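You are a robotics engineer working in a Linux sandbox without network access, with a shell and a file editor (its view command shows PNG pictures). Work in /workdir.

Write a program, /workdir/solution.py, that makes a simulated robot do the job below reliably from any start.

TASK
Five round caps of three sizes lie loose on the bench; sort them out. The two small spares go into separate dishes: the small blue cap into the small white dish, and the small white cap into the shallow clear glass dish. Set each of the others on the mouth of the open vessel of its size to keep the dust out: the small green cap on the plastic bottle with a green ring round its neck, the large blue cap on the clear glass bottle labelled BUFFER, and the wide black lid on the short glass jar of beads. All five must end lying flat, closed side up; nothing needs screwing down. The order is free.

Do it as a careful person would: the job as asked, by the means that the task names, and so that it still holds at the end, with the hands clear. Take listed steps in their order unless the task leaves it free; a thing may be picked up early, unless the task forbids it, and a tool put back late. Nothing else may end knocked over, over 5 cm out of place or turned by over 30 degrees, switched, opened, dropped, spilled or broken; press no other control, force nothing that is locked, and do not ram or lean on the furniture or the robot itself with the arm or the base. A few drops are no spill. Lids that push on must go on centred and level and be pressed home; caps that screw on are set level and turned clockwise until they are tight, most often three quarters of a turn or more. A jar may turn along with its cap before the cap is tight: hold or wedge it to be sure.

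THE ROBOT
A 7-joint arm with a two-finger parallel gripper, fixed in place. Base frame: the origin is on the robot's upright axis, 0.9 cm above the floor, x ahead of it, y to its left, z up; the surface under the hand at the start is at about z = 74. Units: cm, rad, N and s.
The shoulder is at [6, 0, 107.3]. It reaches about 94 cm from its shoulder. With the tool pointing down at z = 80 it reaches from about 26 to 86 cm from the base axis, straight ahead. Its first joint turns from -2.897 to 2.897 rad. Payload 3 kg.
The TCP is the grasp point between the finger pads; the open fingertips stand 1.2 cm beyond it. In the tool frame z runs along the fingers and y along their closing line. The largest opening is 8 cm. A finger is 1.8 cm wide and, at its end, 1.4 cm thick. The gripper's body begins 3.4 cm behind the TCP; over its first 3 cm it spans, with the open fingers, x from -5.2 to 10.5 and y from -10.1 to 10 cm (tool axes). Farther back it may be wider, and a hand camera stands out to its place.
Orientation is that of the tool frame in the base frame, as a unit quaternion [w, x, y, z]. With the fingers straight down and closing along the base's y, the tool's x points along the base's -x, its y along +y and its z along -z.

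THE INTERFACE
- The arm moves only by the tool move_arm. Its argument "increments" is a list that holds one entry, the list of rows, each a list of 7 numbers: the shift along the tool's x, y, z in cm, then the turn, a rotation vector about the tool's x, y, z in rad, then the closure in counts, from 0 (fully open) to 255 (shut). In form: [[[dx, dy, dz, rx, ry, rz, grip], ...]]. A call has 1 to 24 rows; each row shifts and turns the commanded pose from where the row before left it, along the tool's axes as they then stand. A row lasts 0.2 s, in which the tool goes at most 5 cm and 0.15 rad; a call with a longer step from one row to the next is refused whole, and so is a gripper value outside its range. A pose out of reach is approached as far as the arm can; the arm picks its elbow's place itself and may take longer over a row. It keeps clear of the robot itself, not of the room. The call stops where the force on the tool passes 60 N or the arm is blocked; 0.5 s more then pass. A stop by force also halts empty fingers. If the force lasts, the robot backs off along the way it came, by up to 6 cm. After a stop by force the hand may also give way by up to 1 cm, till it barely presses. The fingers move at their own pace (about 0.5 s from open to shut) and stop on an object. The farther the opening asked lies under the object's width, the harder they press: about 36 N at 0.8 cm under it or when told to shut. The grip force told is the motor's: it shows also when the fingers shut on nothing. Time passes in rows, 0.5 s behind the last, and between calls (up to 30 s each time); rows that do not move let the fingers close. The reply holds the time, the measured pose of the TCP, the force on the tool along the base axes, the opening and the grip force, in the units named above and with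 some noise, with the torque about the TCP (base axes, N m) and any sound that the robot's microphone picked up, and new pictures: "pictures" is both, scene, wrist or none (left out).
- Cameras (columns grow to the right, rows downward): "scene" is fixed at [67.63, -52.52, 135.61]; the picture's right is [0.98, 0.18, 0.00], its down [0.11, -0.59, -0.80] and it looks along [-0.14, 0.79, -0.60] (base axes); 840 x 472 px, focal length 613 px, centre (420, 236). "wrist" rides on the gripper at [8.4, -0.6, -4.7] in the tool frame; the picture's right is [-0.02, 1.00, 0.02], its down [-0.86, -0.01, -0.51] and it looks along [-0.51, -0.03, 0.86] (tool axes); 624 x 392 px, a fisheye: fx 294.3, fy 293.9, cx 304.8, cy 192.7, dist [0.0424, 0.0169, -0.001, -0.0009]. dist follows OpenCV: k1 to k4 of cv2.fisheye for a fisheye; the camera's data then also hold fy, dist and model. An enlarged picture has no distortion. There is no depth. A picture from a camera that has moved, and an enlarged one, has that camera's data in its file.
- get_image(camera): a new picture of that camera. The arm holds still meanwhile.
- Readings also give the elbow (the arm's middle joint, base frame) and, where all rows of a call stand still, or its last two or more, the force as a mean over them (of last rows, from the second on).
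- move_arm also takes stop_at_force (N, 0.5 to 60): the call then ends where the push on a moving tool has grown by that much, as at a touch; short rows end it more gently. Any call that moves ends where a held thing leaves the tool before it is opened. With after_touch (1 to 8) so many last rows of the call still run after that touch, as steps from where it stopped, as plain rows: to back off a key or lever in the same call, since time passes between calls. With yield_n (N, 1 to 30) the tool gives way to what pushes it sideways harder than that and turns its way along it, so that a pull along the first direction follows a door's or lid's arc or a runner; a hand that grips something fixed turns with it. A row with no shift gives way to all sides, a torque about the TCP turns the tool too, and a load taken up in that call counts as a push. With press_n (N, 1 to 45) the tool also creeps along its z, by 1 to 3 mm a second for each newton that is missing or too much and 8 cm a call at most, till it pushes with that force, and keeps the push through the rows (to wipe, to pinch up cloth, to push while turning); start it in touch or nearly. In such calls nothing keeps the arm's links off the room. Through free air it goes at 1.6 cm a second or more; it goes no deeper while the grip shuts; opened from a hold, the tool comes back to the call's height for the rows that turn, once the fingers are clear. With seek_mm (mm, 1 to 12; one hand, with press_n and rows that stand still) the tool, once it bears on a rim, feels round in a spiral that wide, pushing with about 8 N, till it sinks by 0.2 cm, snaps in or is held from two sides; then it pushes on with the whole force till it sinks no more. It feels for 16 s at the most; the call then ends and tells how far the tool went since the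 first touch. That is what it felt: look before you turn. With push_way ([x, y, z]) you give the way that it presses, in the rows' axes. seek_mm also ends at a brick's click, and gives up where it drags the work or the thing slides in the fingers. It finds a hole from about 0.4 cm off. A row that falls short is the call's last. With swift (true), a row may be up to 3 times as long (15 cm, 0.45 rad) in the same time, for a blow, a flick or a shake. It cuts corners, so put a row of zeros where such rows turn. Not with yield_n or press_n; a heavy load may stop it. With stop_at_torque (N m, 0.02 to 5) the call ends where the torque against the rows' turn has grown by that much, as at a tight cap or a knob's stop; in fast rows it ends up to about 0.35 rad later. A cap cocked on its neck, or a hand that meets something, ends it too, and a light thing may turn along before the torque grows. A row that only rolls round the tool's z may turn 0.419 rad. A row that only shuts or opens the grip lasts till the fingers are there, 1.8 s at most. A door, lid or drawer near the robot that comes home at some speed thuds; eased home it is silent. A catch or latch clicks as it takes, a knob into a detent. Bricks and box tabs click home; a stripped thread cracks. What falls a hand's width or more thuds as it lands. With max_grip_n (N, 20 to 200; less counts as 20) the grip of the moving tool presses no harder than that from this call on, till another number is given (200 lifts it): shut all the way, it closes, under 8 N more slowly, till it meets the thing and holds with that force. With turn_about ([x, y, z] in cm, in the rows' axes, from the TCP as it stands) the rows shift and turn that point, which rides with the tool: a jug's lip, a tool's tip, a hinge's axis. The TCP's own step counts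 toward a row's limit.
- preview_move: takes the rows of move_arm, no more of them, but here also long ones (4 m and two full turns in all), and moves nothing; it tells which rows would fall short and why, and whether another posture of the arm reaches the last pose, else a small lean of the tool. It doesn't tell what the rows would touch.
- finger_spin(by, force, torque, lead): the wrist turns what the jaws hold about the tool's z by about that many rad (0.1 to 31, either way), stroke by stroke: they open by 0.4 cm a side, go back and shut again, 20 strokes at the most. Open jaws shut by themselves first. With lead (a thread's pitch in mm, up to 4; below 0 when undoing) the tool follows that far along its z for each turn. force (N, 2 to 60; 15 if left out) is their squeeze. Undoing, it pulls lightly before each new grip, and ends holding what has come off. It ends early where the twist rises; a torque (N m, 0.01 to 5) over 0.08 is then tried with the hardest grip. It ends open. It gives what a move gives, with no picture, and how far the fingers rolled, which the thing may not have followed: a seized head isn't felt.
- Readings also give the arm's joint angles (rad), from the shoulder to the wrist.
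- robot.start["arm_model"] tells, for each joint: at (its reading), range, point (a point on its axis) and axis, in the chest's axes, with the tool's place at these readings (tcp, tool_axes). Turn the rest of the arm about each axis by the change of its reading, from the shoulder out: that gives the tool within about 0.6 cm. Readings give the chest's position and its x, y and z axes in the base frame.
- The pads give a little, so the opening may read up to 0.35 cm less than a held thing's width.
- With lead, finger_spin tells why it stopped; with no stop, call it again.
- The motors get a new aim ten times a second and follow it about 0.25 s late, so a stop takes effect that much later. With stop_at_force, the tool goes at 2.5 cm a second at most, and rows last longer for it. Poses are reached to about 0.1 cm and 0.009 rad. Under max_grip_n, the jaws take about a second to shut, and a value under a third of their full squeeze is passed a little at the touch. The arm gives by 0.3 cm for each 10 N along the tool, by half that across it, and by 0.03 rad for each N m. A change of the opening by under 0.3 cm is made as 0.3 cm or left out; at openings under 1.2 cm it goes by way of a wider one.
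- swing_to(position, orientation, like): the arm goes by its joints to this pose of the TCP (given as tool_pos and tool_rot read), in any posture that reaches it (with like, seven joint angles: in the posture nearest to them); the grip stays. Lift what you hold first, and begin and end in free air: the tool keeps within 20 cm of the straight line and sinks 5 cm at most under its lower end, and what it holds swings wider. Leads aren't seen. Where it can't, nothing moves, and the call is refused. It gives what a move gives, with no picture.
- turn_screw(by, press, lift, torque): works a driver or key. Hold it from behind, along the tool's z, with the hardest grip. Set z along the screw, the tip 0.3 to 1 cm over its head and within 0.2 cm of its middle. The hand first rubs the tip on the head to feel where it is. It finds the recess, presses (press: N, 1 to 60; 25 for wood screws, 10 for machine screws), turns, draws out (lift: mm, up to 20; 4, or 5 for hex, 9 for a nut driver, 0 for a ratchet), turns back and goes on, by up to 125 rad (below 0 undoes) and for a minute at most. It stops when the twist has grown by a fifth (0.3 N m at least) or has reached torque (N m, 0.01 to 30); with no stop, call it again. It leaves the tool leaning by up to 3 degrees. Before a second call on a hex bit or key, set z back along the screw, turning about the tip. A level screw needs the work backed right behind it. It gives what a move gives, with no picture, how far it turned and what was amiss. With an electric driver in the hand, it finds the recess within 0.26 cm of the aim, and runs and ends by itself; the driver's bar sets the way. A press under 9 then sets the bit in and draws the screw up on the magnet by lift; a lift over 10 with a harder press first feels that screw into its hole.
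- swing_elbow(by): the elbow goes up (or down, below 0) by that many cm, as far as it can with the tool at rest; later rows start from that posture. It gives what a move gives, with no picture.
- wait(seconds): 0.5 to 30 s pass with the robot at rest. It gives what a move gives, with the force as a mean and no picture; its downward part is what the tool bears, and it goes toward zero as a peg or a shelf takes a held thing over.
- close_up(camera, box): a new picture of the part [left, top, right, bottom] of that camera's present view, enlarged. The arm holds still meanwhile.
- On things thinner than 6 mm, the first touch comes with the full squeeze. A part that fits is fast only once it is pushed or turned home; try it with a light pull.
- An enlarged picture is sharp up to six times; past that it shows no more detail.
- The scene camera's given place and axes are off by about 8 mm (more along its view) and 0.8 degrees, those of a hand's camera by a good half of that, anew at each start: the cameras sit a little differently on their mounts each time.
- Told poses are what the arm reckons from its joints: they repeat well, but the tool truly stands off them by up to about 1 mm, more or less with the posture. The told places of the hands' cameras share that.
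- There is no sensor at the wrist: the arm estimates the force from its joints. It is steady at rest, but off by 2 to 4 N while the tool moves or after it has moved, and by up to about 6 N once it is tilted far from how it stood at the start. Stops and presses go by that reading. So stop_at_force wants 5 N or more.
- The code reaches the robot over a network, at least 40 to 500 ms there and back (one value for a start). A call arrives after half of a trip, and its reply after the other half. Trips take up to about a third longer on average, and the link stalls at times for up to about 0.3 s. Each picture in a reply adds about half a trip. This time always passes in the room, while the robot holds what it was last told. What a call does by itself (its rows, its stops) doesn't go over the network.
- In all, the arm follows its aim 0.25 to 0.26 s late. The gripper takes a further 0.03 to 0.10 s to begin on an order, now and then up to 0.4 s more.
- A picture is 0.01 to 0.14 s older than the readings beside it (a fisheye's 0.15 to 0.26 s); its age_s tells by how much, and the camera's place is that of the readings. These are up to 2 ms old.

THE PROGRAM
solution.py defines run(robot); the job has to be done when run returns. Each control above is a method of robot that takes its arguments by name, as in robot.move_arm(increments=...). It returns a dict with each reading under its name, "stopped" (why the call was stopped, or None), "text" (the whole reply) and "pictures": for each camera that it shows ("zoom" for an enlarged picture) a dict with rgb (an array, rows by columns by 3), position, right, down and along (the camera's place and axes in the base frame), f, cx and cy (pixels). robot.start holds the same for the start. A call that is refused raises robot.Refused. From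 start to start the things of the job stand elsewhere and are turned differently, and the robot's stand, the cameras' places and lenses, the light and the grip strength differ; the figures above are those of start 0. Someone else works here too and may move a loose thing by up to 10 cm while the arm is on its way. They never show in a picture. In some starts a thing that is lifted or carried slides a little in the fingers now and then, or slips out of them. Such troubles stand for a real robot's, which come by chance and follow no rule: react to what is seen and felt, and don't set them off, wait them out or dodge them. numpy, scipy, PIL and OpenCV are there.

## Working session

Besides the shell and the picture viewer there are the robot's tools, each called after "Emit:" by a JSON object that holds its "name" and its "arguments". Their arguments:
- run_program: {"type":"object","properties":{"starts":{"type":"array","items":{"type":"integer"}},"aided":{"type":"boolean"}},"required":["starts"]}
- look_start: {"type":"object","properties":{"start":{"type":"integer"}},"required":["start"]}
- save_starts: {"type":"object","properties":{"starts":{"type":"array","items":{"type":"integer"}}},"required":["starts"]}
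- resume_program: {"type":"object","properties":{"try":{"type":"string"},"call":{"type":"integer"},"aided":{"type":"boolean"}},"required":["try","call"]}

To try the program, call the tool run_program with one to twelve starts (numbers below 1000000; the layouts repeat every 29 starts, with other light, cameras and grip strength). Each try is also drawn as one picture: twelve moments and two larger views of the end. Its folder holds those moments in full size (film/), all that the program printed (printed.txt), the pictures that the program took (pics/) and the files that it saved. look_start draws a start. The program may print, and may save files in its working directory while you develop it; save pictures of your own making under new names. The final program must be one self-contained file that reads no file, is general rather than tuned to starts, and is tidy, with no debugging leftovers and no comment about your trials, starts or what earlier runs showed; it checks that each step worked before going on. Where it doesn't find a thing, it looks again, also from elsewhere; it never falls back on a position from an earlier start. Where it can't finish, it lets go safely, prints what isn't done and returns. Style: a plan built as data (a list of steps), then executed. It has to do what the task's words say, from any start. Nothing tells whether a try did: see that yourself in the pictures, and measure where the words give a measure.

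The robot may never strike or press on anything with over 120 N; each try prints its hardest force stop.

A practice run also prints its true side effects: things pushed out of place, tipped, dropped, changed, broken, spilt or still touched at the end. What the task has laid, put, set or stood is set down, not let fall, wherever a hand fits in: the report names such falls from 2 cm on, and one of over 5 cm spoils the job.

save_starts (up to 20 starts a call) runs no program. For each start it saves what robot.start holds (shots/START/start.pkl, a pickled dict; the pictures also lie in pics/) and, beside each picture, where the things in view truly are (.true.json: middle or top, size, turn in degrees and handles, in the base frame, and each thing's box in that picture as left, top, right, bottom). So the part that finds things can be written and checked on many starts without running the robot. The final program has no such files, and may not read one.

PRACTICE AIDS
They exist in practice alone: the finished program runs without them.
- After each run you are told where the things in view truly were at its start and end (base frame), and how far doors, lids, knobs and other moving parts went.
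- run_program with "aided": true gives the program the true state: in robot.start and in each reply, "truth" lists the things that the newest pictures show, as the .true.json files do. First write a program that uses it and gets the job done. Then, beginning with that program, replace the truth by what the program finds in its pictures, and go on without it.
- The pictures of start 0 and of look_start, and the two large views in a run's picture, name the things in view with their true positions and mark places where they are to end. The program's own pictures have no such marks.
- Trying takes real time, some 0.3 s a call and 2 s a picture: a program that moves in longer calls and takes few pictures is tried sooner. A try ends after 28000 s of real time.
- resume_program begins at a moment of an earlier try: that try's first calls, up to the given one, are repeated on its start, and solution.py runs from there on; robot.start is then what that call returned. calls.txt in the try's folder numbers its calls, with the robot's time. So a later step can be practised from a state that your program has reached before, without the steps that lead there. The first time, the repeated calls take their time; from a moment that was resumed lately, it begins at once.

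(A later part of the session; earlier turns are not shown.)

```bash
cd /workdir; for s in 3 12; do tail -n +12 runs/012_start$s/out.txt | cut -c1-170 | sed 's/the force on the tool changed by as much.*lies on the r/force/'; echo =====; done
```

```text
turn_over blue | t=113 call 89 pic 24
   choose_grip tilt 0 mark 1.54 direct True
   go_over roll 0.63 tilt 0 mark 1.54
   pinpoint blue [47.65 34.91 75.57] s=0.977 lean=0.0 err [-0.05  0.01] z 0.17 tilt 0 sup [0.94] pic 25 hollow 0.31
grasp blue | t=153 call 99 pic 26
lay_aside  | t=160 call 103 pic 26
   go_over roll -0.28 tilt 0 mark 1.53
   best_fit [-0.18 -0.18  0.08] lean 1.9 sup 1.00 hollow 1.63
   check_grip blue [46.51 36.87 78.53] s=0.977 lean=1.9 err [-0.19 -0.23] z 0.13 tilt 1 local [0.22 0.06 0.69] level 0.5 w 3.23 sup 1.00 pic 27
   STOP stopped in row 6: forceo [46.65, 37.06, 76.31] [-0.1, 0.1, 1.4] 3.23
   feel True 0.03
   best_fit [ 0.13 -0.01 -0.37] lean 0.7 sup 0.91 hollow 0.54
   let_go at [46.64 37.06 76.63]
   {'marker[99. 41.]': ([98.6, 41.2, 75.4], 90)}
turn_over blue | t=190 call 120 pic 30
   choose_grip tilt 0 mark 1.54 direct True
   go_over roll 0.87 tilt 0 mark 1.54
   pinpoint blue [46.77 37.05 75.47] s=0.978 lean=0.0 err [-0.03  0.05] z 0.07 tilt 0 sup [0.9] pic 31 hollow 0.28
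grasp blue | t=215 call 131 pic 32
lay_aside  | t=222 call 135 pic 32
   go_over roll 0.87 tilt -0 mark 1.53
   best_fit [-0.14  0.07  0.11] lean 0.3 sup 1.00 hollow 1.00
   check_grip blue [46.43 37.14 78.5 ] s=0.978 lean=0.3 err [-0.17  0.04] z 0.10 tilt 0 local [0.17 0.06 0.7 ] level 0.3 w 3.23 sup 1.00 pic 33
   STOP stopped in row 7: forceo [46.65, 37.07, 76.24] [0.3, 0.5, 1.6] 3.23
   feel True 0.09
   best_fit [ 0.01  0.01 -0.19] lean 0.8 sup 0.96 hollow 0.85
   let_go at [46.59 37.01 76.52]
   {'marker[99. 41.]': ([98.6, 41.2, 75.4], 90)}
   pinpoint blue [46.6  37.08 75.49] s=0.998 lean=0.0 err [-0.   -0.02] z 0.09 tilt 0 sup [0.89] pic 36 hollow 0.37
turn_over white | t=258 call 156 pic 37
   choose_grip tilt 0 mark 1.56 direct True
   go_over roll -0.29 tilt 0 mark 1.56
   pinpoint white [25.74 61.33 75.53] s=1.012 lean=0.0 err [-0.06 -0.07] z 0.13 tilt 0 sup [0.94] pic 38 hollow 0.24
grasp white | t=282 call 166 pic 39
lay_aside  | t=288 call 170 pic 39
   go_over roll -1.59 tilt -0 mark 1.55
   best_fit [-0.1  -0.09 -0.06] lean 0.8 sup 0.92 hollow 1.14
   check_grip white [26.5  60.94 78.36] s=1.012 lean=0.8 err [-0.1  -0.06] z -0.04 tilt 0 local [-0.11  0.06  0.73] level -0.0 w 3.27 sup 0.92 pic 40
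   STOP stopped in row 7: forceo [26.66, 61.03, 76.2] [0.2, 0.6, 1.0] 3.27
   feel True 0.19
   TRUTH MOVED white [26.6, 61.0, 75.8] [26.5, 60.4, 75.9] 7
   best_fit [-0.26 -0.62  0.08] lean 4.9 sup 0.67 hollow 0.43
   TRUTH MOVED white [26.5, 60.4, 75.9] [26.3, 59.7, 75.9] 7
   best_fit [-0.45 -1.31  0.05] lean 4.8 sup 0.77 hollow 0.47
   TRUTH MOVED white [26.3, 59.7, 75.9] [26.2, 59.0, 75.9] 6
   best_fit [-0.53 -1.96  0.09] lean 6.2 sup 0.79 hollow 0.74
   let_go at [26.62 60.94 76.5 ]
   {'white': ([26.2, 59.0, 75.9], 6), 'marker[99. 41.]': ([98.6, 41.2, 75.4], 90)}
turn_over white | t=327 call 193 pic 45
   choose_grip tilt 0 mark 1.55 direct True
   TRUTH MOVED white [26.1, 59.1, 95.4] [23.8, 66.8, 95.5] 5
   go_over roll -0.39 tilt 0 mark 1.55
   TRUTH MOVED white [23.8, 66.8, 95.5] [25.2, 66.9, 95.5] 5
Step flip 1 the small white cap is no longer where it was seen
recover  | t=343 call 201 pic 47
   TRUTH MOVED white [25.2, 66.9, 95.5] [23.6, 66.8, 95.5] 5
turn_over lid | t=347 call 203 pic 47
   choose_grip tilt 0 mark 1.46 direct True
   TRUTH MOVED green [31.8, 55.1, 75.4] [46.6, 37.1, 75.4] 0
   go_over roll 1.37 tilt 0 mark 1.46
   TRUTH MOVED blue [55.6, 45.9, 95.4] [55.1, 45.2, 95.4] 4
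   pinpoint lid [49.35 47.55 75.44] s=0.992 lean=0.0 err [-0.05  0.05] z 0.04 tilt 0 sup [1.] pic 48 hollow 0.64
   TRUTH MOVED blue [55.1, 45.2, 95.4] [50.3, 48.7, 95.4] 3
grasp lid | t=372 call 214 pic 49
   TRUTH MOVED lid [49.4, 47.5, 75.4] [49.0, 47.0, 75.4] 0
Step flip 2 the fingers did not close on the black lid
recover  | t=384 call 218 pic 49
   TRUTH MOVED green [46.6, 37.1, 75.4] [46.9, 35.7, 75.4] 0
turn_over large | t=390 call 221 pic 49
   choose_grip tilt 0 mark 1.58 direct True
   TRUTH MOVED blue [59.2, 60.0, 75.4] [46.9, 35.7, 75.4] 0
   TRUTH MOVED green [46.9, 35.7, 75.4] [31.8, 55.1, 75.4] 0
   go_over roll -0.15 tilt 0 mark 1.58
   pinpoint large [36.54 45.99 76.01] s=0.994 lean=0.0 err [-0.06 -0.11] z 0.11 tilt 0 sup [0.83] pic 50 hollow 0.31
grasp large | t=413 call 231 pic 51
lay_aside  | t=420 call 235 pic 51
   go_over roll 0.67 tilt -0 mark 1.61
   best_fit [-0.03  0.15 -0.06] lean 0.7 sup 0.96 hollow 0.70
   check_grip large [38.56 45.16 78.8 ] s=0.994 lean=0.7 err [-0.14  0.06] z 0.00 tilt 1 local [0.   0.08 1.12] level 0.2 w 4.36 sup 0.96 pic 52
   STOP stopped in row 7: forceo [38.6, 45.08, 77.04] [0.1, 0.3, 1.1] 4.36
   feel True 0.16
   best_fit [ 0.03  0.06 -0.24] lean 0.1 sup 0.91 hollow 0.49
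   let_go at [38.63 45.13 77.34]
   {'white': ([59.2, 60.0, 75.4], 180), 'lid': ([9.7, 17.1, 5.3], 180), 'marker[99. 41.]': ([98.6, 41.2, 75.4], 90)}
turn_over large | t=450 call 252 pic 55
   choose_grip tilt 0 mark 1.57 direct True
   go_over roll -0.28 tilt 0 mark 1.57
   pinpoint large [38.73 45.26 75.94] s=0.997 lean=0.0 err [-0.07 -0.04] z 0.04 tilt 0 sup [0.83] pic 56 hollow 0.32
grasp large | t=475 call 263 pic 57
lay_aside  | t=482 call 267 pic 57
   go_over roll 0.67 tilt -0 mark 1.61
   check_grip large [38.59 45.12 78.91] s=0.997 lean=0.4 err [-0.11  0.02] z 0.01 tilt 0 local [-0.    0.05  1.06] level -0.1 w 4.32 sup 0.89 pic 58
   STOP stopped in row 7: forceo [38.57, 45.08, 77.03] [-0.3, 0.3, 1.7] 4.32
   feel True 0.14
   best_fit [-0.28  0.13 -0.27] lean 0.3 sup 1.00 hollow 0.58
   let_go at [38.56 45.06 77.29]
   {'white': ([59.2, 60.0, 75.4], 180), 'lid': ([9.7, 17.1, 5.3], 180), 'marker[99. 41.]': ([98.6, 41.2, 75.4], 90)}
   pinpoint large [38.33 45.25 75.95] s=0.999 lean=0.0 err [-0.07  0.05] z 0.05 tilt 0 sup [0.84] pic 61 hollow 0.37
turn_over green | t=519 call 288 pic 62
   go_over roll -2.58 tilt 52 mark 1.05
   pinpoint green [31.77 55.07 75.6 ] s=0.958 lean=0.0 err [-0.03 -0.03] z 0.20 tilt 0 sup [0.88] pic 63 hollow 0.38
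grasp green | t=549 call 300 pic 64
   STOP stopped in row 6: forceo [31.43, 54.82, 77.06] [-0.1, -0.1, 0.7] 3.23
   feel True 0.08
   best_fit [-0.5   0.68  0.04] lean 81.7 sup 0.21 hollow 0.77
   let_go at [31.47 54.83 77.38]
   {'white': ([59.2, 60.0, 75.4], 180), 'green': ([33.3, 55.0, 75.4], 180), 'lid': ([9.7, 17.1, 5.3], 180), 'marker[99. 41.]': ([98.6, 41.2, 75.4], 90)}
grasp green | t=571 call 313 pic 66
Step flip 4 the fingers did not close on the small green cap
recover  | t=578 call 317 pic 66
=====
turn_over blue | t=94 call 89 pic 24
   go_over roll -1.02 tilt 52 mark 1.49
   pinpoint blue [43.53 28.01 83.29] s=1.068 lean=0.0 err [-0.07  0.01] z 0.09 tilt 0 sup [0.83] pic 25 hollow 0.25
grasp blue | t=137 call 101 pic 26
   STOP stopped in row 7: forceo [43.47, 28.41, 84.84] [1.8, -1.0, -2.0] 3.62
   feel True 0.13
   best_fit [-0.58 -0.57 -0.3 ] lean 88.5 sup 1.00 hollow 0.39
   best_fit [-1.36 -0.3   0.01] lean 82.6 sup 0.05 hollow 0.30
   let_go at [43.47 28.43 85.09]
   {'blue': ([42.6, 29.1, 84.3], 90)}
grasp blue | t=158 call 117 pic 29
   TRUTH MOVED blue [42.6, 29.1, 84.3] [43.3, 29.2, 84.3] 90
   STOP stopped in row 6: forceo [43.14, 29.69, 84.24] [1.1, -0.6, -2.8] 3.6
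   feel True 0.05
   best_fit [0.58 0.11 0.04] lean 13.0 sup 0.26 hollow 0.43
   let_go at [43.12 29.71 84.49]
   {'blue': ([43.1, 30.0, 83.9], 167)}
   pinpoint blue [43.03 29.97 83.22] s=1.086 lean=0.0 err [-0.07 -0.03] z -0.68 tilt 167 sup [0.93] pic 31 hollow 11.41
turn_over white | t=179 call 133 pic 32
   choose_grip tilt -15 mark 1.32 direct False
   go_over roll 0.40 tilt -15 mark 1.32
   pinpoint white [14.77 49.07 83.25] s=1.099 lean=0.0 err [-0.03  0.07] z 0.05 tilt 0 sup [0.9] pic 33 hollow 0.20
grasp white | t=199 call 143 pic 34
lay_aside  | t=205 call 147 pic 34
   go_over roll 0.41 tilt -15 mark 1.58
   best_fit [-0.05  0.15 -0.02] lean 36.5 sup 0.42 hollow 1.20
   check_grip white [51.02 22.34 86.29] s=1.099 lean=0.3 err [ 36.22 -26.66] z 3.09 tilt 0 local [ 0.09 -0.03  0.89] level -15.0 w 3.58 sup 0.38 pic 35
   STOP stopped in row 7: forceo [50.87, 22.39, 84.12] [-0.7, 0.5, -0.4] 3.58
   feel True 0.14
   best_fit [-0.08  0.02 -0.25] lean 2.2 sup 0.47 hollow 0.56
   let_go at [50.88 22.4  84.41]
   {'blue': ([43.1, 30.0, 83.9], 167)}
turn_over white | t=233 call 164 pic 38
   choose_grip tilt 20 mark 1.60 direct True
   go_over roll 0.79 tilt 20 mark 1.60
   pinpoint white [51.02 22.34 83.23] s=1.105 lean=0.0 err [ 36.22 -26.66] z 0.03 tilt 0 sup [0.97] pic 39 hollow 0.35
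grasp white | t=256 call 175 pic 40
lay_aside  | t=261 call 179 pic 40
   go_over roll 1.28 tilt 20 mark 1.61
   best_fit [ 0.    0.03 -0.05] lean 1.2 sup 0.51 hollow 0.54
   check_grip white [51.05 22.31 86.19] s=1.105 lean=0.0 err [ 36.25 -26.69] z 2.99 tilt 0 local [-0.13 -0.01  0.98] level 19.9 w 3.58 sup 0.34 pic 41
   STOP stopped in row 7: forceo [51.19, 22.18, 84.19] [0.4, -0.1, -2.0] 3.58
   feel True 0.16
   best_fit [ 0.02  0.   -0.22] lean 0.2 sup 0.67 hollow 0.59
   let_go at [51.18 22.2  84.42]
   {'blue': ([43.1, 30.0, 83.9], 167)}
   pinpoint white [51.1  22.35 83.24] s=1.116 lean=0.0 err [ 36.3  -26.65] z 0.04 tilt 0 sup [0.78] pic 44 hollow 0.56
turn_over lid | t=296 call 200 pic 45
   choose_grip tilt 0 mark 1.56 direct True
   go_over roll -2.01 tilt 0 mark 1.56
   pinpoint lid [34.4  36.74 83.16] s=1.100 lean=0.0 err [-0.    0.04] z -0.04 tilt 0 sup [0.97] pic 46 hollow 0.62
grasp lid | t=323 call 211 pic 47
lay_aside  | t=329 call 215 pic 47
   go_over roll -2.29 tilt -0 mark 1.54
   check_grip lid [33.18 30.3  87.24] s=1.100 lean=0.6 err [-1.22 -6.4 ] z 4.04 tilt 0 local [0.08 0.02 0.73] level -0.1 w 5.48 sup 0.98 pic 48
   STOP stopped in row 7: forceo [33.09, 30.31, 83.9] [-1.4, 0.3, 1.0] 5.48
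   feel True 0.20
   best_fit [ 0.07 -0.15 -0.22] lean 0.9 sup 0.82 hollow 1.75
   let_go at [33.1  30.3  84.12]
   {'blue': ([43.1, 30.0, 83.9], 167)}
turn_over lid | t=355 call 232 pic 51
   go_over roll -1.11 tilt 52 mark 1.05
   pinpoint lid [33.09 30.16 83.18] s=1.099 lean=0.0 err [-1.31 -6.54] z -0.02 tilt 0 sup [0.78] pic 52 hollow 1.01
grasp lid | t=380 call 244 pic 53
   STOP stopped in row 7: forceo [32.89, 30.44, 85.77] [0.8, -2.0, -1.4] 5.54
   feel True 0.13
   best_fit [ 0.63  0.38 -0.04] lean 87.1 sup 0.28 hollow 2.21
   let_go at [32.87 30.48 86.01]
   {'blue': ([43.1, 30.0, 83.9], 167)}
grasp lid | t=399 call 257 pic 55
Step flip 2 the fingers did not close on the black lid
recover  | t=404 call 261 pic 55
turn_over large | t=410 call 264 pic 55
   choose_grip tilt 0 mark 1.38 direct True
   go_over roll 0.69 tilt 0 mark 1.38
   pinpoint large [23.76 34.94 83.77] s=1.103 lean=0.0 err [-0.04  0.04] z -0.03 tilt 0 sup [0.88] pic 56 hollow 0.32
grasp large | t=433 call 275 pic 57
lay_aside  | t=439 call 279 pic 57
   go_over roll -0.74 tilt 0 mark 1.50
   check_grip large [41.04 40.23 86.81] s=1.103 lean=0.4 err [17.24  5.33] z 3.01 tilt 0 local [0.14 0.03 1.15] level 0.2 w 4.72 sup 0.93 pic 58
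   STOP stopped in row 7: forceo [41.08, 40.43, 84.93] [1.3, 1.4, -1.7] 4.72
   feel True 0.14
   best_fit [-0.05  0.06 -0.34] lean 0.5 sup 0.95 hollow 0.40
   let_go at [41.04 40.34 85.24]
   {'blue': ([43.1, 30.0, 83.9], 167)}
turn_over large | t=467 call 296 pic 61
   choose_grip tilt 0 mark 1.50 direct True
   go_over roll -0.75 tilt 0 mark 1.50
   pinpoint large [40.95 40.35 83.74] s=1.102 lean=0.0 err [17.15  5.45] z -0.06 tilt 0 sup [0.88] pic 62 hollow 0.29
grasp large | t=487 call 307 pic 63
lay_aside  | t=493 call 311 pic 63
   go_over roll -0.74 tilt 0 mark 1.50
   check_grip large [41.06 40.24 86.98] s=1.102 lean=0.6 err [17.26  5.34] z 3.18 tilt 0 local [0.17 0.04 1.09] level 0.1 w 4.72 sup 0.96 pic 64
   STOP stopped in row 5: forceo [41.09, 40.4, 84.87] [0.7, 1.0, 0.1] 4.72
   feel True 0.10
   best_fit [ 0.15 -0.2  -0.32] lean 0.4 sup 0.95 hollow 0.44
   let_go at [41.09 40.39 85.17]
   {'blue': ([43.1, 30.0, 83.9], 167)}
   pinpoint large [41.19 40.15 83.74] s=1.103 lean=0.0 err [17.39  5.25] z -0.06 tilt 0 sup [0.85] pic 67 hollow 0.55
turn_over green | t=524 call 332 pic 68
   choose_grip tilt -15 mark 1.34 direct True
   go_over roll 0.48 tilt -15 mark 1.34
   pinpoint green [24.99 43.49 83.27] s=1.099 lean=0.0 err [-0.01 -0.01] z 0.07 tilt 0 sup [0.9] pic 69 hollow 0.56
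grasp green | t=545 call 342 pic 70
lay_aside  | t=551 call 346 pic 70
   go_over roll -3.11 tilt -15 mark 1.56
   check_grip green [19.07 70.51 86.19] s=1.099 lean=0.5 err [-5.93 27.01] z 2.99 tilt 0 local [0.18 0.   0.9 ] level -15.3 w 3.58 sup 1.00 pic 71
   STOP stopped in row 8: forceo [19.06, 70.63, 84.14] [-1.0, 1.1, 0.4] 3.58
   feel True 0.18
   best_fit [ 0.01  0.   -0.28] lean 0.3 sup 0.91 hollow 1.14
   let_go at [19.04 70.62 84.38]
   {'blue': ([43.1, 30.0, 83.9], 167)}
turn_over green | t=586 call 364 pic 74
   choose_grip tilt -5 mark 1.50 direct True
   go_over roll -2.88 tilt -5 mark 1.50
   pinpoint green [19.   70.47 83.21] s=1.080 lean=0.0 err [-6.   26.97] z 0.01 tilt 0 sup [0.88] pic 75 hollow 0.31
grasp green | t=607 call 375 pic 76
lay_aside  | t=613 call 379 pic 76
   go_over roll -2.89 tilt -5 mark 1.53
   best_fit [0.11 0.25 0.14] lean 0.7 sup 1.00 hollow 1.16
   check_grip green [19.1  70.62 86.39] s=1.080 lean=0.7 err [-5.9  27.12] z 3.19 tilt 0 local [0.24 0.02 0.63] level -4.9 w 3.62 sup 1.00 pic 77
   STOP stopped in row 7: forceo [18.99, 70.46, 84.0] [0.2, 0.8, 0.7] 3.62
   feel True 0.07
   best_fit [-0.2   0.05 -0.34] lean 0.3 sup 0.97 hollow 1.28
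   let_go at [19.01 70.46 84.23]
   {'blue': ([43.1, 30.0, 83.9], 167)}
   pinpoint green [18.85 70.5  83.21] s=1.076 lean=0.0 err [-6.15 27.  ] z 0.01 tilt 0 sup [0.88] pic 80 hollow 0.24
=====
```

```bash
cd /workdir && ls . parts dev runs && cat build.sh && cat parts/a_head.py parts/b_arm.py
```

```text
.:
build.sh
dev
parts
pics
runs
shots
solution.py
start0

dev:
aid1.py
aid2.py
aid3.py
aid4.py
aidlib.py
ed.py
handcheck.py
load.py
logs.py
m.py
m1.png
m2.png
m3.png
mont.py
old
reach.py
t1.py
t1.txt
t2.py
t3.py
t4.py
t5.py
t6.py
tab.py
tail.py
truth.py
x1.py
x2.py

parts:
a_head.py
b_arm.py
c_see.py
d_bench.py
e_job.py

runs:
003_start0
005_start0
006_start29
006_start6
007_start29
008_start1
008_start10
008_start12
008_start13
008_start15
008_start20
008_start24
008_start25
008_start27
008_start5
008_start8
008_start9
009_start1
009_start5
010_start0
010_start12
011_start0
012_start12
012_start3
#!/bin/bash
cd /workdir; cat parts/*.py "$@" > solution.py; python3 -c "import solution" ; rm -rf __pycache__
"""Sorts five loose caps: two into dishes, three onto the mouths of their vessels.

Lengths are in cm and angles in rad, in the base frame unless told otherwise.
"""
from collections import Counter
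from dataclasses import dataclass, field, replace
from functools import partial

import cv2
import numpy as np
from scipy import ndimage
from scipy.spatial.transform import Rotation

UP = np.array([0.0, 0.0, 1.0])


class Trouble(Exception):
    """A step did not work out; the text tells why."""


class Stopped(Trouble):
    """The robot ended a motion early."""


def wrap(angle):
    return (angle + np.pi) % (2 * np.pi) - np.pi


def turn(rotation_vector):
    return Rotation.from_rotvec(rotation_vector).as_matrix()


def heading(angle):
    """The level unit vector(s) at that bearing."""
    return np.stack([np.cos(angle), np.sin(angle), np.zeros_like(angle)], axis=-1)


def apart(a, b):
    """The level distance between places."""
    return np.linalg.norm(a[..., :2] - b[..., :2], axis=-1)


def at_height(place, height):
    return np.append(place[:2], height)


def tool_frame(reply):
    """The TCP's position and the tool's axes (as columns) in a reply."""
    w, x, y, z = reply["tool_rot"]
    return np.array(reply["tool_pos"], float), Rotation.from_quat([x, y, z, w]).as_matrix()


def tool_axes(yaw, tilt):
    """Tool axes with a level closing line; yaw is the bearing of the camera's side, which tilt raises."""
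    yaw, tilt = np.broadcast_arrays(np.asarray(yaw, float), np.asarray(tilt, float))
    side, sin, cos = heading(yaw), np.sin(tilt)[..., None], np.cos(tilt)[..., None]
    x, z = cos * side + sin * UP, sin * side - cos * UP
    return np.stack([x, np.cross(z, x), z], axis=-1)


# ---------------------------------------------------------------- the arm

FULL_OPENING = 8.0
FINGERTIP = 1.2          # how far the fingertips stand beyond the TCP
FINGER_HALF_WIDTH = 0.9
GRIP_FORCE = 25          # N; thin caps give in a harder grip
MOST_ROWS = 24
LEAST_REACH, EASY_REACH = 30.0, 70.0     # from the shoulder, with the hand upright


class Kinematics:
    """The arm's joint chain; works on many postures at once."""

    def __init__(self, start):
        model = start["arm_model"]
        origin, axes = np.array(start["chest position"]), np.array(start["chest axes"])
        self.at = np.array(model["at"])
        self.limits = np.array(model["range"])
        self.points = origin + np.array(model["point"]) @ axes
        self.axes = np.array(model["axis"]) @ axes
        self.tcp = origin + np.array(model["tcp"]) @ axes
        self.tool = (np.array(model["tool_axes"]) @ axes).T
        self.shoulder = self.points[0]

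    def polar(self, position):
        """Bearing and level distance from the shoulder."""
        offset = np.asarray(position)[..., :2] - self.shoulder[:2]
        return np.arctan2(offset[..., 1], offset[..., 0]), np.linalg.norm(offset, axis=-1)

    def point_at(self, bearing, distance, height):
        return np.append(self.shoulder[:2] + distance * heading(bearing)[:2], height)

    def roll(self, bearing, yaw):
        """About where the last joint stands for this yaw; 0 has the camera toward the shoulder."""
        middle = self.limits[6].mean()
        return middle + wrap(bearing + np.pi - yaw - middle)

    def forward(self, joints):
        """TCP, tool axes, joint points and joint axes for each row of joint angles."""
        rotation, shift = np.tile(np.eye(3), (len(joints), 1, 1)), np.zeros((len(joints), 3))
        points, axes = [], []
        for point, axis, change in zip(self.points, self.axes, (joints - self.at).T):
            points.append(rotation @ point + shift)
            axes.append(rotation @ axis)
            rotation = rotation @ turn(change[:, None] * axis)
            shift = points[-1] - rotation @ point
        return rotation @ self.tcp + shift, rotation @ self.tool, np.stack(points, 1), np.stack(axes, 1)

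    def solve(self, positions, yaws, tilts):
        """Elbow-up postures for the poses: the room left to the joint limits (below 0 if
        out of reach), and the joint points."""
        goal = tool_axes(yaws, tilts)
        bearings, _ = self.polar(positions)
        joints = np.tile([0.0, 0.6, 0.0, 1.5, 0.0, 0.8, 0.0], (len(goal), 1))
        joints[:, 0], joints[:, 6] = bearings, self.roll(bearings, yaws)
        freedom = np.array([1, 1, 0.4, 1, 1, 1, 1])
        for _ in range(60):
            tcp, tool, points, axes = self.forward(joints)
            twist = Rotation.from_matrix(goal @ tool.transpose(0, 2, 1)).as_rotvec()
            error = np.hstack([(positions - tcp) / 30, twist])
            slopes = np.concatenate([np.cross(axes, tcp[:, None] - points) / 30, axes], 2) * freedom[:, None]
            gram = slopes.transpose(0, 2, 1) @ slopes + 1e-3 * np.eye(6)
            step = freedom * (slopes @ np.linalg.solve(gram, error[..., None]))[..., 0]
            step /= np.maximum(1, np.abs(step).max(1, keepdims=True) / 0.2)
            joints = np.clip(joints + step, *self.limits.T)
        room = np.minimum(joints - self.limits[:, 0], self.limits[:, 1] - joints).min(1)
        return np.where(np.linalg.norm(error, axis=1) < 2e-3, room, -1.0), points


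def box_points(xs, ys, zs, spacing=1.0):
    """Points over the faces of a box."""
    lines = [np.linspace(a, b, int(np.ceil(abs(b - a) / spacing)) + 1) for a, b in (xs, ys, zs)]
    grid = np.stack(np.meshgrid(*lines, indexing="ij"), -1)
    outer = np.ones(grid.shape[:3], bool)
    outer[1:-1, 1:-1, 1:-1] = False
    return grid[outer]


def hand_points(opening):
    """The outline of the gripper and its camera, in the tool frame."""
    jaw = opening / 2
    boxes = [((-2.1, 2.1), (-10.1, 10.1), (-3.4, -6.0)), ((-3.0, 3.0), (-10.2, 10.2), (-7.0, -14.5)),
             ((-5.2, -3.0), (-1.7, 1.7), (-4.6, -10.0)), ((7.0, 10.5), (-2.2, 2.2), (-3.8, -5.0)),
             ((7.0, 11.6), (-2.2, 2.2), (-5.0, -8.0)),
             ((3.0, 8.0), (-1.0, 1.0), (-6.5, -10.0)), ((-4.4, 4.4), (-3.5, 3.5), (-11.0, -20.0))]
    for side in (-1, 1):
        boxes.append(((-0.9, 0.9), (side * jaw, side * (jaw + 1.4)), (FINGERTIP, -0.8)))
        boxes.append(((-1.1, 1.1), (side * jaw, side * (jaw + 2.7)), (-1.8, -3.4)))
    return np.vstack([box_points(*box, spacing=1.3) for box in boxes])


def finger_drop(tilt):
    """How far the lowest corner of the fingers lies under the TCP."""
    return FINGERTIP * np.cos(tilt) + FINGER_HALF_WIDTH * np.abs(np.sin(tilt))


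def glide(begin, end, step):
    """Poses (position, axes) along the straight way from one pose to another, step cm apart at most."""
    shift, twist = end[0] - begin[0], Rotation.from_matrix(end[1] @ begin[1].T).as_rotvec()
    count = int(max(np.linalg.norm(shift) / step, np.linalg.norm(twist) / 0.11)) + 1
    return [(begin[0] + part * shift, turn(part * twist) @ begin[1]) for part in np.arange(1, count + 1) / count]


class Arm:
    """Moves the tool. Each motion starts from the measured pose and checks that it has arrived."""

    def __init__(self, robot):
        self.robot = robot
        self.model = Kinematics(robot.start)
        self.reply = robot.start
        self.closure = 0

    @property
    def pose(self):
        return tool_frame(self.reply)

    @property
    def position(self):
        return self.pose[0]

    @property
    def axes(self):
        return self.pose[1]

    @property
    def width(self):
        return self.reply["width"]

    @property
    def yaw_and_tilt(self):
        x, y, z = self.axes.T
        return np.arctan2(y[0], -y[1]), np.arctan2(x[2], -z[2])

    def rows(self, poses):
        rows = []
        for (old_position, old_axes), (position, axes) in zip([self.pose, *poses], poses):
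            twist = Rotation.from_matrix(old_axes.T @ axes).as_rotvec()
            rows.append([*map(float, (position - old_position) @ old_axes), *map(float, twist), self.closure])
        return [rows]

    def can_follow(self, poses):
        chosen = np.unique(np.linspace(0, len(poses) - 1, MOST_ROWS).round().astype(int))
        try:
            return "fall short" not in self.robot.preview_move(increments=self.rows([poses[i] for i in chosen]))["text"]
        except self.robot.Refused:
            return False

    def follow(self, poses, **options):
        """Takes one row to each pose."""
        for first in range(0, len(poses), MOST_ROWS):
            part = poses[first:first + MOST_ROWS]
            self.reply = self.robot.move_arm(increments=self.rows(part), **options)
            if self.reply["stopped"]:
                raise Stopped(self.reply["stopped"])
            if np.linalg.norm(self.position - part[-1][0]) > 1.5 or np.linalg.norm(self.axes - part[-1][1]) > 0.05:
                raise Trouble("the arm fell short of its aim")

    def line(self, goal, axes=None, step=2.0, **options):
        self.follow(glide(self.pose, (goal, self.axes if axes is None else axes), step), **options)

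    def route(self, goal, yaw, tilt):
        """Poses on the way to that pose. For a wide roll the hand stands upright, within easy reach."""
        def coordinates(position, yaw, tilt):
            return np.array([*position, self.model.roll(self.model.polar(position)[0], yaw), tilt])

        def eased(corner):
            bearing, distance = self.model.polar(corner)
            return np.array([*self.model.point_at(bearing, min(distance, EASY_REACH), corner[2]), corner[3], 0.0])

        corners = [coordinates(self.position, *self.yaw_and_tilt), coordinates(goal, yaw, tilt)]
        if abs(corners[1][3] - corners[0][3]) > 0.3:
            corners[1:1] = map(eased, corners[:])
        poses = [self.pose]
        for begin, end in zip(corners, corners[1:]):
            swing = wrap(self.model.polar(end)[0] - self.model.polar(begin)[0]) - (end[3] - begin[3])
            count = max(np.linalg.norm(end[:3] - begin[:3]) / 3.0, np.hypot(swing, end[4] - begin[4]) / 0.1)
            for corner in np.linspace(begin, end, int(count) + 2)[1:]:
                bearing, distance = self.model.polar(corner)
                position = self.model.point_at(bearing, max(distance, LEAST_REACH), corner[2])
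                poses += glide(poses[-1], (position, tool_axes(bearing + np.pi - corner[3], corner[4])), 3.2)
        return poses[1:]

    def rise_to(self, height):
        if self.position[2] < height - 0.5:
            self.line(at_height(self.position, height))

    def lower_to(self, goal):
        """Comes down to the goal, but stops at anything in the way."""
        self.line(goal, step=0.5, stop_at_force=10)

    def home_in(self, goal):
        """Comes down to the goal, making up for the arm's offset on the last half centimetre."""
        self.lower_to(goal + 0.5 * UP)
        self.lower_to(goal)

    def feel_down(self, depth):
        """Sinks slowly by up to that depth, and tells whether something bears the tool."""
        try:
            self.line(self.position - depth * UP, step=0.16, stop_at_force=6)
        except Stopped:
            return True
        return False

    def set_opening(self, opening):
        self.closure = int(round(255 * (1 - np.clip(opening / FULL_OPENING, 0, 1))))
        self.follow([self.pose] * 3, max_grip_n=GRIP_FORCE)

    def rest(self, seconds=0.5):
        self.reply = self.robot.wait(seconds=seconds)
```

```bash
cd /workdir && cat parts/c_see.py
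```

```text
# ---------------------------------------------------------------- things and pictures


@dataclass(frozen=True)
class Kind:
    """The proportions of a round thing; its true size is measured."""
    form: str            # cap, bowl, dish or vessel
    colour: str          # how its outline stands out: blue, green, dark, faint or light
    radius: float        # of that outline: a cap's side, a dish's rim, the ring on a vessel's neck
    level: float         # height of the outline's middle over the bench
    depth: float = 0.0   # height of the outlined part
    band: float = 0.0    # width of the ring, where the outline is not filled
    top: float = 0.0     # height of the mouth
    girth: float = 0.0   # radius of the body
    sink: float = 0.0    # how far a cap goes down past the mouth


KINDS = {
    "small green cap": Kind("cap", "green", 1.67, 0.75, 1.5),
    "small blue cap": Kind("cap", "blue", 1.67, 0.75, 1.5),
    "large blue cap": Kind("cap", "blue", 2.2, 1.21, 2.42),
    "small white cap": Kind("cap", "light", 1.67, 0.75, 1.5),
    "black lid": Kind("cap", "dark", 2.54, 0.71, 1.42),
    "white dish": Kind("bowl", "light", 3.57, 2.1, top=2.2, girth=3.0, sink=1.8),
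    "glass dish": Kind("dish", "faint", 4.125, 1.25, band=0.15, top=1.3, girth=4.1, sink=0.95),
    "plastic bottle": Kind("vessel", "green", 1.68, 13.27, 0.2, band=0.3, top=14.8, girth=3.35, sink=0.92),
    "buffer bottle": Kind("vessel", "dark", 1.735, 12.76, band=0.26, top=12.7, girth=3.3, sink=1.44),
    "bead jar": Kind("vessel", "dark", 2.54, 7.25, 0.2, band=0.3, top=8.7, girth=3.0, sink=0.78),
}


@dataclass(frozen=True)
class Thing:
    """A thing as measured: the middle of its outline, its size against its kind's, and its axis."""
    kind: Kind
    centre: np.ndarray
    scale: float
    axis: np.ndarray = field(default_factory=UP.copy)

    @property
    def radius(self):
        return self.kind.radius * self.scale

    @property
    def depth(self):
        return self.kind.depth * self.scale

    @property
    def foot(self):
        return self.centre[2] - self.kind.level * self.scale

    @property
    def mouth(self):
        return self.foot + self.kind.top * self.scale

    @property
    def lean(self):
        return np.arccos(min(abs(self.axis[2]), 1.0))

    @property
    def half_height(self):
        """How far a cap reaches under and over its middle."""
        return self.depth / 2 * np.cos(self.lean) + self.radius * np.sin(self.lean)

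    def changed(self, change):
        """The thing after a shift (3 numbers), a growth (1) and a turn (3)."""
        return Thing(self.kind, self.centre + change[:3], self.scale * (1 + change[3]), turn(change[4:]) @ self.axis)

    def carried(self, old_pose, new_pose):
        """The thing after riding with the tool from one pose to another."""
        rotation = new_pose[1] @ old_pose[1].T
        return replace(self, centre=new_pose[0] + rotation @ (self.centre - old_pose[0]), axis=rotation @ self.axis)

    def columns(self):
        """Upright cylinders (x, y, radius, top) that enclose the thing."""
        x, y, z = self.centre
        if self.kind.form == "cap":
            return [(x, y, self.radius, z + self.half_height)]
        shoulder = self.foot + 0.78 * self.kind.top * self.scale
        return [(x, y, self.kind.girth * self.scale, shoulder), (x, y, self.radius + 0.3, self.mouth)]

    def spokes(self, count):
        """Unit vectors all round the axis."""
        ring = heading(np.linspace(0, 2 * np.pi, count, endpoint=False))
        half_way = self.axis + np.copysign(UP, self.axis[2])
        return ring - 2 * np.outer(ring @ half_way, half_way) / (half_way @ half_way)

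    def edge_points(self):
        """Points round the rounded edges of the outlined part: first the lower edge, then the upper."""
        bevel = min(0.06 * self.scale, self.depth / 2)
        profile = np.array([(self.radius, bevel - self.depth / 2), (self.radius - bevel, -self.depth / 2),
                            (self.radius, self.depth / 2 - bevel), (self.radius - bevel, self.depth / 2)])
        upward = self.axis * np.copysign(1, self.axis[2])
        return (self.centre + profile[:, :1, None] * self.spokes(180) + profile[:, 1:, None] * upward).reshape(-1, 3)


def sample(image, pixels):
    pixels = pixels.astype(np.float32)
    return cv2.remap(image, pixels[..., 0], pixels[..., 1], cv2.INTER_LINEAR)


def disc(width):
    return cv2.getStructuringElement(cv2.MORPH_ELLIPSE, (width, width))


class View:
    """A picture of the hand's camera. mount is the camera's shift and turn off its told pose, in the tool's axes."""

    def __init__(self, picture, tool, mount):
        self.rgb = picture["rgb"].astype(np.float32)
        self.told_position = np.array(picture["position"], float)
        self.told_axes = np.array([picture["right"], picture["down"], picture["along"]], float).T
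        self.focal = np.array([picture["f"], picture.get("fy", picture["f"])])
        self.middle = np.array([picture["cx"], picture["cy"]]) - 0.5
        self.dist = picture.get("dist")
        self.tool, self.mount = tool, mount
        self.usable = np.ones(self.rgb.shape[:2], np.float32)
        self.masks = {}
        if self.dist is not None:
            black, _ = ndimage.label(cv2.blur(self.rgb.max(2), (3, 3)) < 12)
            corners = [label for label in black[[0, 0, -1, -1], [0, -1, 0, -1]] if label]
            self.usable[ndimage.binary_dilation(np.isin(black, corners), iterations=5)] = 0

    @property
    def position(self):
        return self.told_position + self.tool @ self.mount[:3]

    @property
    def axes(self):
        return turn(self.tool @ self.mount[3:]) @ self.told_axes

    def project(self, points):
        local = (points - self.position) @ self.axes
        if self.dist is None:
            return self.middle + self.focal * local[..., :2] / np.maximum(local[..., 2:], 0.1)
        aside = np.linalg.norm(local[..., :2], axis=-1, keepdims=True) + 1e-9
        angle = np.arctan2(aside, local[..., 2:]).clip(max=1.6)
        bent = angle * np.polyval([*self.dist[::-1], 1], angle ** 2)
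        return self.middle + self.focal * local[..., :2] * bent / aside

    def pixels_per_cm(self, point):
        return self.focal[0] / np.linalg.norm(point - self.position)

    def hide(self, points):
        """Marks what lies behind these points as not seen."""
        hull = cv2.convexHull(self.project(points).clip(-5000, 5000).astype(np.int32))
        cv2.fillConvexPoly(self.usable, hull, 0)

    def mask(self, look):
        """From 0 to 1, how much each pixel has that look."""
        if look not in self.masks:
            logs = np.log(cv2.GaussianBlur(self.rgb, (0, 0), 0.7) + 8)
            grey = logs.mean(2)
            cast = np.median((logs - grey[..., None])[self.usable > 0], axis=0)
            red, green, blue = (logs - cast).transpose(2, 0, 1)
            if look == "blue":
                strength = (blue - np.maximum(red, green) - 0.12) / 0.2
            elif look == "green":
                strength = (green - np.maximum(red, blue) - 0.06) / 0.12
            elif look == "light":
                strength = (grey - cv2.erode(cv2.medianBlur(grey, 5), disc(17)) - 0.1) / 0.12
            elif look == "dark":
                strength = ((cv2.dilate(cv2.medianBlur(grey, 5), disc(21)) - grey - 0.3) / 0.25).clip(0, 1)
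                strength -= self.mask("blue")
            elif look == "dark line":
                strength = (cv2.morphologyEx(grey, cv2.MORPH_BLACKHAT, disc(11)) - 0.2) / 0.25
            elif look == "faint":
                strength = (cv2.morphologyEx(grey, cv2.MORPH_BLACKHAT, disc(9)) - 0.03) / 0.1
            else:
                strength = (cv2.morphologyEx(grey, cv2.MORPH_GRADIENT, disc(5)) - 0.055) / 0.05
            self.masks[look] = (strength.clip(0, 1) * self.usable).astype(np.float32)
        return self.masks[look]


class Eye:
    """Takes pictures with the hand's camera."""

    def __init__(self, robot, arm):
        self.robot, self.arm = robot, arm
        self.mount = np.zeros(6)
        self.first_pose = arm.pose
        self.first_view = View(robot.start["pictures"]["wrist"], arm.axes, self.mount)

    @property
    def place(self):
        """Where the camera sits in the tool frame."""
        return (self.first_view.position - self.first_pose[0]) @ self.first_pose[1]

    def view_of(self, picture, held):
        """The picture, with the fingers and the held cap marked as being in the way."""
        position, axes = self.arm.pose
        view, jaw = View(picture, axes, self.mount), self.arm.width / 2
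        rim = 0.2 if view.dist is None else 0.6
        tip = box_points((-0.9 - rim, 0.9 + rim), (jaw - rim, jaw + 1.4 + rim), (FINGERTIP + rim, -0.9))
        root = box_points((-1.1 - rim, 1.1 + rim), (jaw + 1 - rim, jaw + 2.7 + rim), (-2.5, -3.5))
        for part in (tip, np.vstack([tip[tip[:, 2] < -0.5], root])):
            for side in (-1, 1):
                view.hide(position + part * (1, side, 1) @ axes.T)
        if held:
            view.hide(replace(held, scale=1.08 * held.scale).edge_points())
        return view

    def look(self, held=None):
        self.arm.rest()
        return self.view_of(self.robot.get_image(camera="wrist")["pictures"]["wrist"], held)

    def close_up(self, thing, held=None):
        self.arm.rest()
        point = thing.carried(self.arm.pose, self.first_pose).centre
        size = np.array(self.first_view.usable.shape[::-1])
        middle = self.first_view.project(point).clip(4, size - 4)
        half = np.minimum((thing.radius + 2.0) * self.first_view.pixels_per_cm(point), np.minimum(middle, size - middle))
        box = [int(edge) for edge in (*(middle - half), *(middle + half))]
        return self.view_of(self.robot.close_up(camera="wrist", box=box)["pictures"]["zoom"], held)


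# ---------------------------------------------------------------- fitting outlines

CONTRASTS = {"blue": (-0.6, -0.4, 1.0), "green": (-0.7, 1.0, -0.3),
             "dark": (-0.33,) * 3, "faint": (-0.33,) * 3, "light": (0.33,) * 3}
HOLLOW = 1.0      # a cap's face with more hollowness than this is its open side


def doubts(aside=0.0, height=0.0, size=0.0, lean=0.0, spin=0.0):
    """How far a guess of a thing may be off, in the order of Thing.changed."""
    return np.array([aside, aside, height, size, lean, lean, spin])


@dataclass
class Edges:
    """Where a thing's outline was found in a view."""
    view: View
    indices: np.ndarray   # into the thing's edge points
    pixels: np.ndarray
    normals: np.ndarray
    sought: int           # at how many points it should have shown

    def misses(self, thing):
        """In pixels, how far the thing's outline lies outside the edges found."""
        return ((self.view.project(thing.edge_points()[self.indices]) - self.pixels) * self.normals).sum(1)

    def slopes(self, thing):
        """How the misses follow a change of the thing, and how a change of the camera's mount."""
        points = thing.edge_points()[self.indices]
        pixels = self.view.project(points + 0.01 * np.eye(4, 3, -1)[:, None])
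        shift = ((pixels[1:] - pixels[0]) * self.normals).sum(2).T / 0.01
        spoke, ray = points - thing.centre, points - self.view.position
        return (np.column_stack([shift, (shift * spoke).sum(1), np.cross(spoke, shift)]),
                -np.hstack([shift @ self.view.tool, np.cross(ray, shift) @ self.view.tool]))

    def support(self, thing):
        """The part of the outline in sight that lies on edges."""
        slack = max(1.0, 0.06 * self.view.pixels_per_cm(thing.centre))
        return (np.abs(self.misses(thing)) < slack).sum() / max(self.sought, 24)


def find_edges(view, thing, reach):
    """Looks for the thing's outline within reach cm of where it should be."""
    normals = heading(np.linspace(0, 2 * np.pi, 72, endpoint=False))[:, :2]
    projected = view.project(thing.edge_points())
    only_top_shows = thing.kind.colour == "light" and thing.lean < 0.8
    first = len(projected) // 2 if only_top_shows else 0
    indices = first + (projected[first:] @ normals.T).argmax(0)
    density = view.pixels_per_cm(thing.centre)
    span = max(reach * density, 2.0) + 2
    steps = np.arange(-span, span + 0.01, 0.5)
    lines = projected[indices, None] + steps[:, None] * normals[:, None]
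    across = normals[:, None, ::-1] * (1, -1) * max(0.6, 0.02 * density)
    colours = np.mean([sample(view.rgb, lines + k * across) for k in (-2, -1, 0, 1, 2)], axis=0)
    by_hue = thing.kind.colour in ("blue", "green") and view.dist is None
    brightness = colours.mean(2) if by_hue else colours.mean((1, 2))[:, None]
    inside = colours @ CONTRASTS[thing.kind.colour] / (brightness + 10)
    fall = -2 * ndimage.gaussian_filter1d(inside, 1.5, axis=1, order=1)
    peak = 4 + (fall * (1 - 0.5 * (steps / span) ** 2))[:, 4:-4].argmax(1)
    before, at, after = (fall[np.arange(len(peak)), peak + k] for k in (-1, 0, 1))
    offset = steps[peak] + 0.25 * (before - after) / np.minimum(before - 2 * at + after, -1e-9)
    visible = sample(view.usable, lines).min(1) > 0.99
    found = visible & (at > 0.012) & (at >= np.maximum(before, after))
    pixels = projected[indices] + offset[:, None] * normals
    return Edges(view, indices[found], pixels[found], normals[found], int(visible.sum()))


def robust_step(misses, slopes, gone):
    """The step that brings the misses toward zero in spite of outliers, and keeps gone + step small."""
    step = np.zeros(len(gone))
    for _ in range(10 if len(misses) else 0):
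        errors = np.abs(misses + slopes @ step)
        usual = max(0.7, 2 * np.median(errors))
        weighted = slopes.T / (1 + (errors / usual) ** 2) ** 2 / (4 * usual ** 2)
        step = -np.linalg.solve(weighted @ slopes + np.eye(len(gone)), weighted @ misses + gone)
    return step


def fit_all(things, views, doubt, reaches, mount_doubt=(0,) * 6):
    """Fits the things to the views, and corrects the views' common mount along with them.

    Gives each thing with its support in each view.
    """
    doubt = np.concatenate([mount_doubt, np.tile(doubt, len(things))])
    gone = np.zeros(len(doubt))
    for reach in reaches:
        found = [[find_edges(view, thing, reach) for view in views] for thing in things]
        misses, slopes = [], []
        for index, thing in enumerate(things):
            for edges in found[index]:
                rows = np.zeros((len(edges.indices), len(doubt)))
                rows[:, 6 + 7 * index:13 + 7 * index], rows[:, :6] = edges.slopes(thing)
                blur = 0.5 + 0.01 * edges.view.pixels_per_cm(thing.centre)
                misses.append(edges.misses(thing) / blur)
                slopes.append(rows * doubt / blur)
        step = robust_step(np.concatenate(misses), np.vstack(slopes), gone)
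        gone += step
        views[0].mount += (step * doubt)[:6]
        things = [thing.changed(change) for thing, change in zip(things, (step * doubt)[6:].reshape(-1, 7))]
    return [(thing, np.array([edges.support(thing) for edges in each])) for thing, each in zip(things, found)]


def fit(guess, views, doubt, reaches=(0.6, 0.3, 0.12)):
    """The thing fitted to the views, and its support in the three that show it best."""
    thing, supports = fit_all([guess], views, doubt, reaches)[0]
    return thing, np.sort(supports)[-3:].mean()


def best_fit(guesses, views, doubt):
    """Tries the guesses in turn till one fits well."""
    fits = []
    for guess in guesses:
        fits.append(fit(guess, views, doubt, (0.6, 0.4, 0.25, 0.12)))
        if fits[-1][1] > 0.8:
            break
    return max(fits, key=lambda pair: pair[1])


def round_about(thing, *distances):
    """The thing, and copies of it in rings round its place."""
    shifts = [distance * heading(angle) for ring, distance in enumerate(distances, 1)
              for angle in np.linspace(0, 2 * np.pi, 6 * ring, endpoint=False)]
    return [thing] + [replace(thing, centre=thing.centre + shift) for shift in shifts]


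def hollowness(view, cap):
    """How strong an edge runs round within the cap's upper face, as the wall of its open side makes."""
    radii = np.arange(0.7 * cap.radius, cap.radius - 0.09, 0.01)
    points = cap.centre + cap.depth / 2 * UP + radii[:, None] * cap.spokes(180)[:, None]
    grey = np.log(sample(view.rgb, view.project(points)).mean(2) + 8)
    return np.median(np.abs(ndimage.gaussian_filter(grey, (2, 2), order=(0, 1), mode=("wrap", "nearest"))).max(1)) * 100
```

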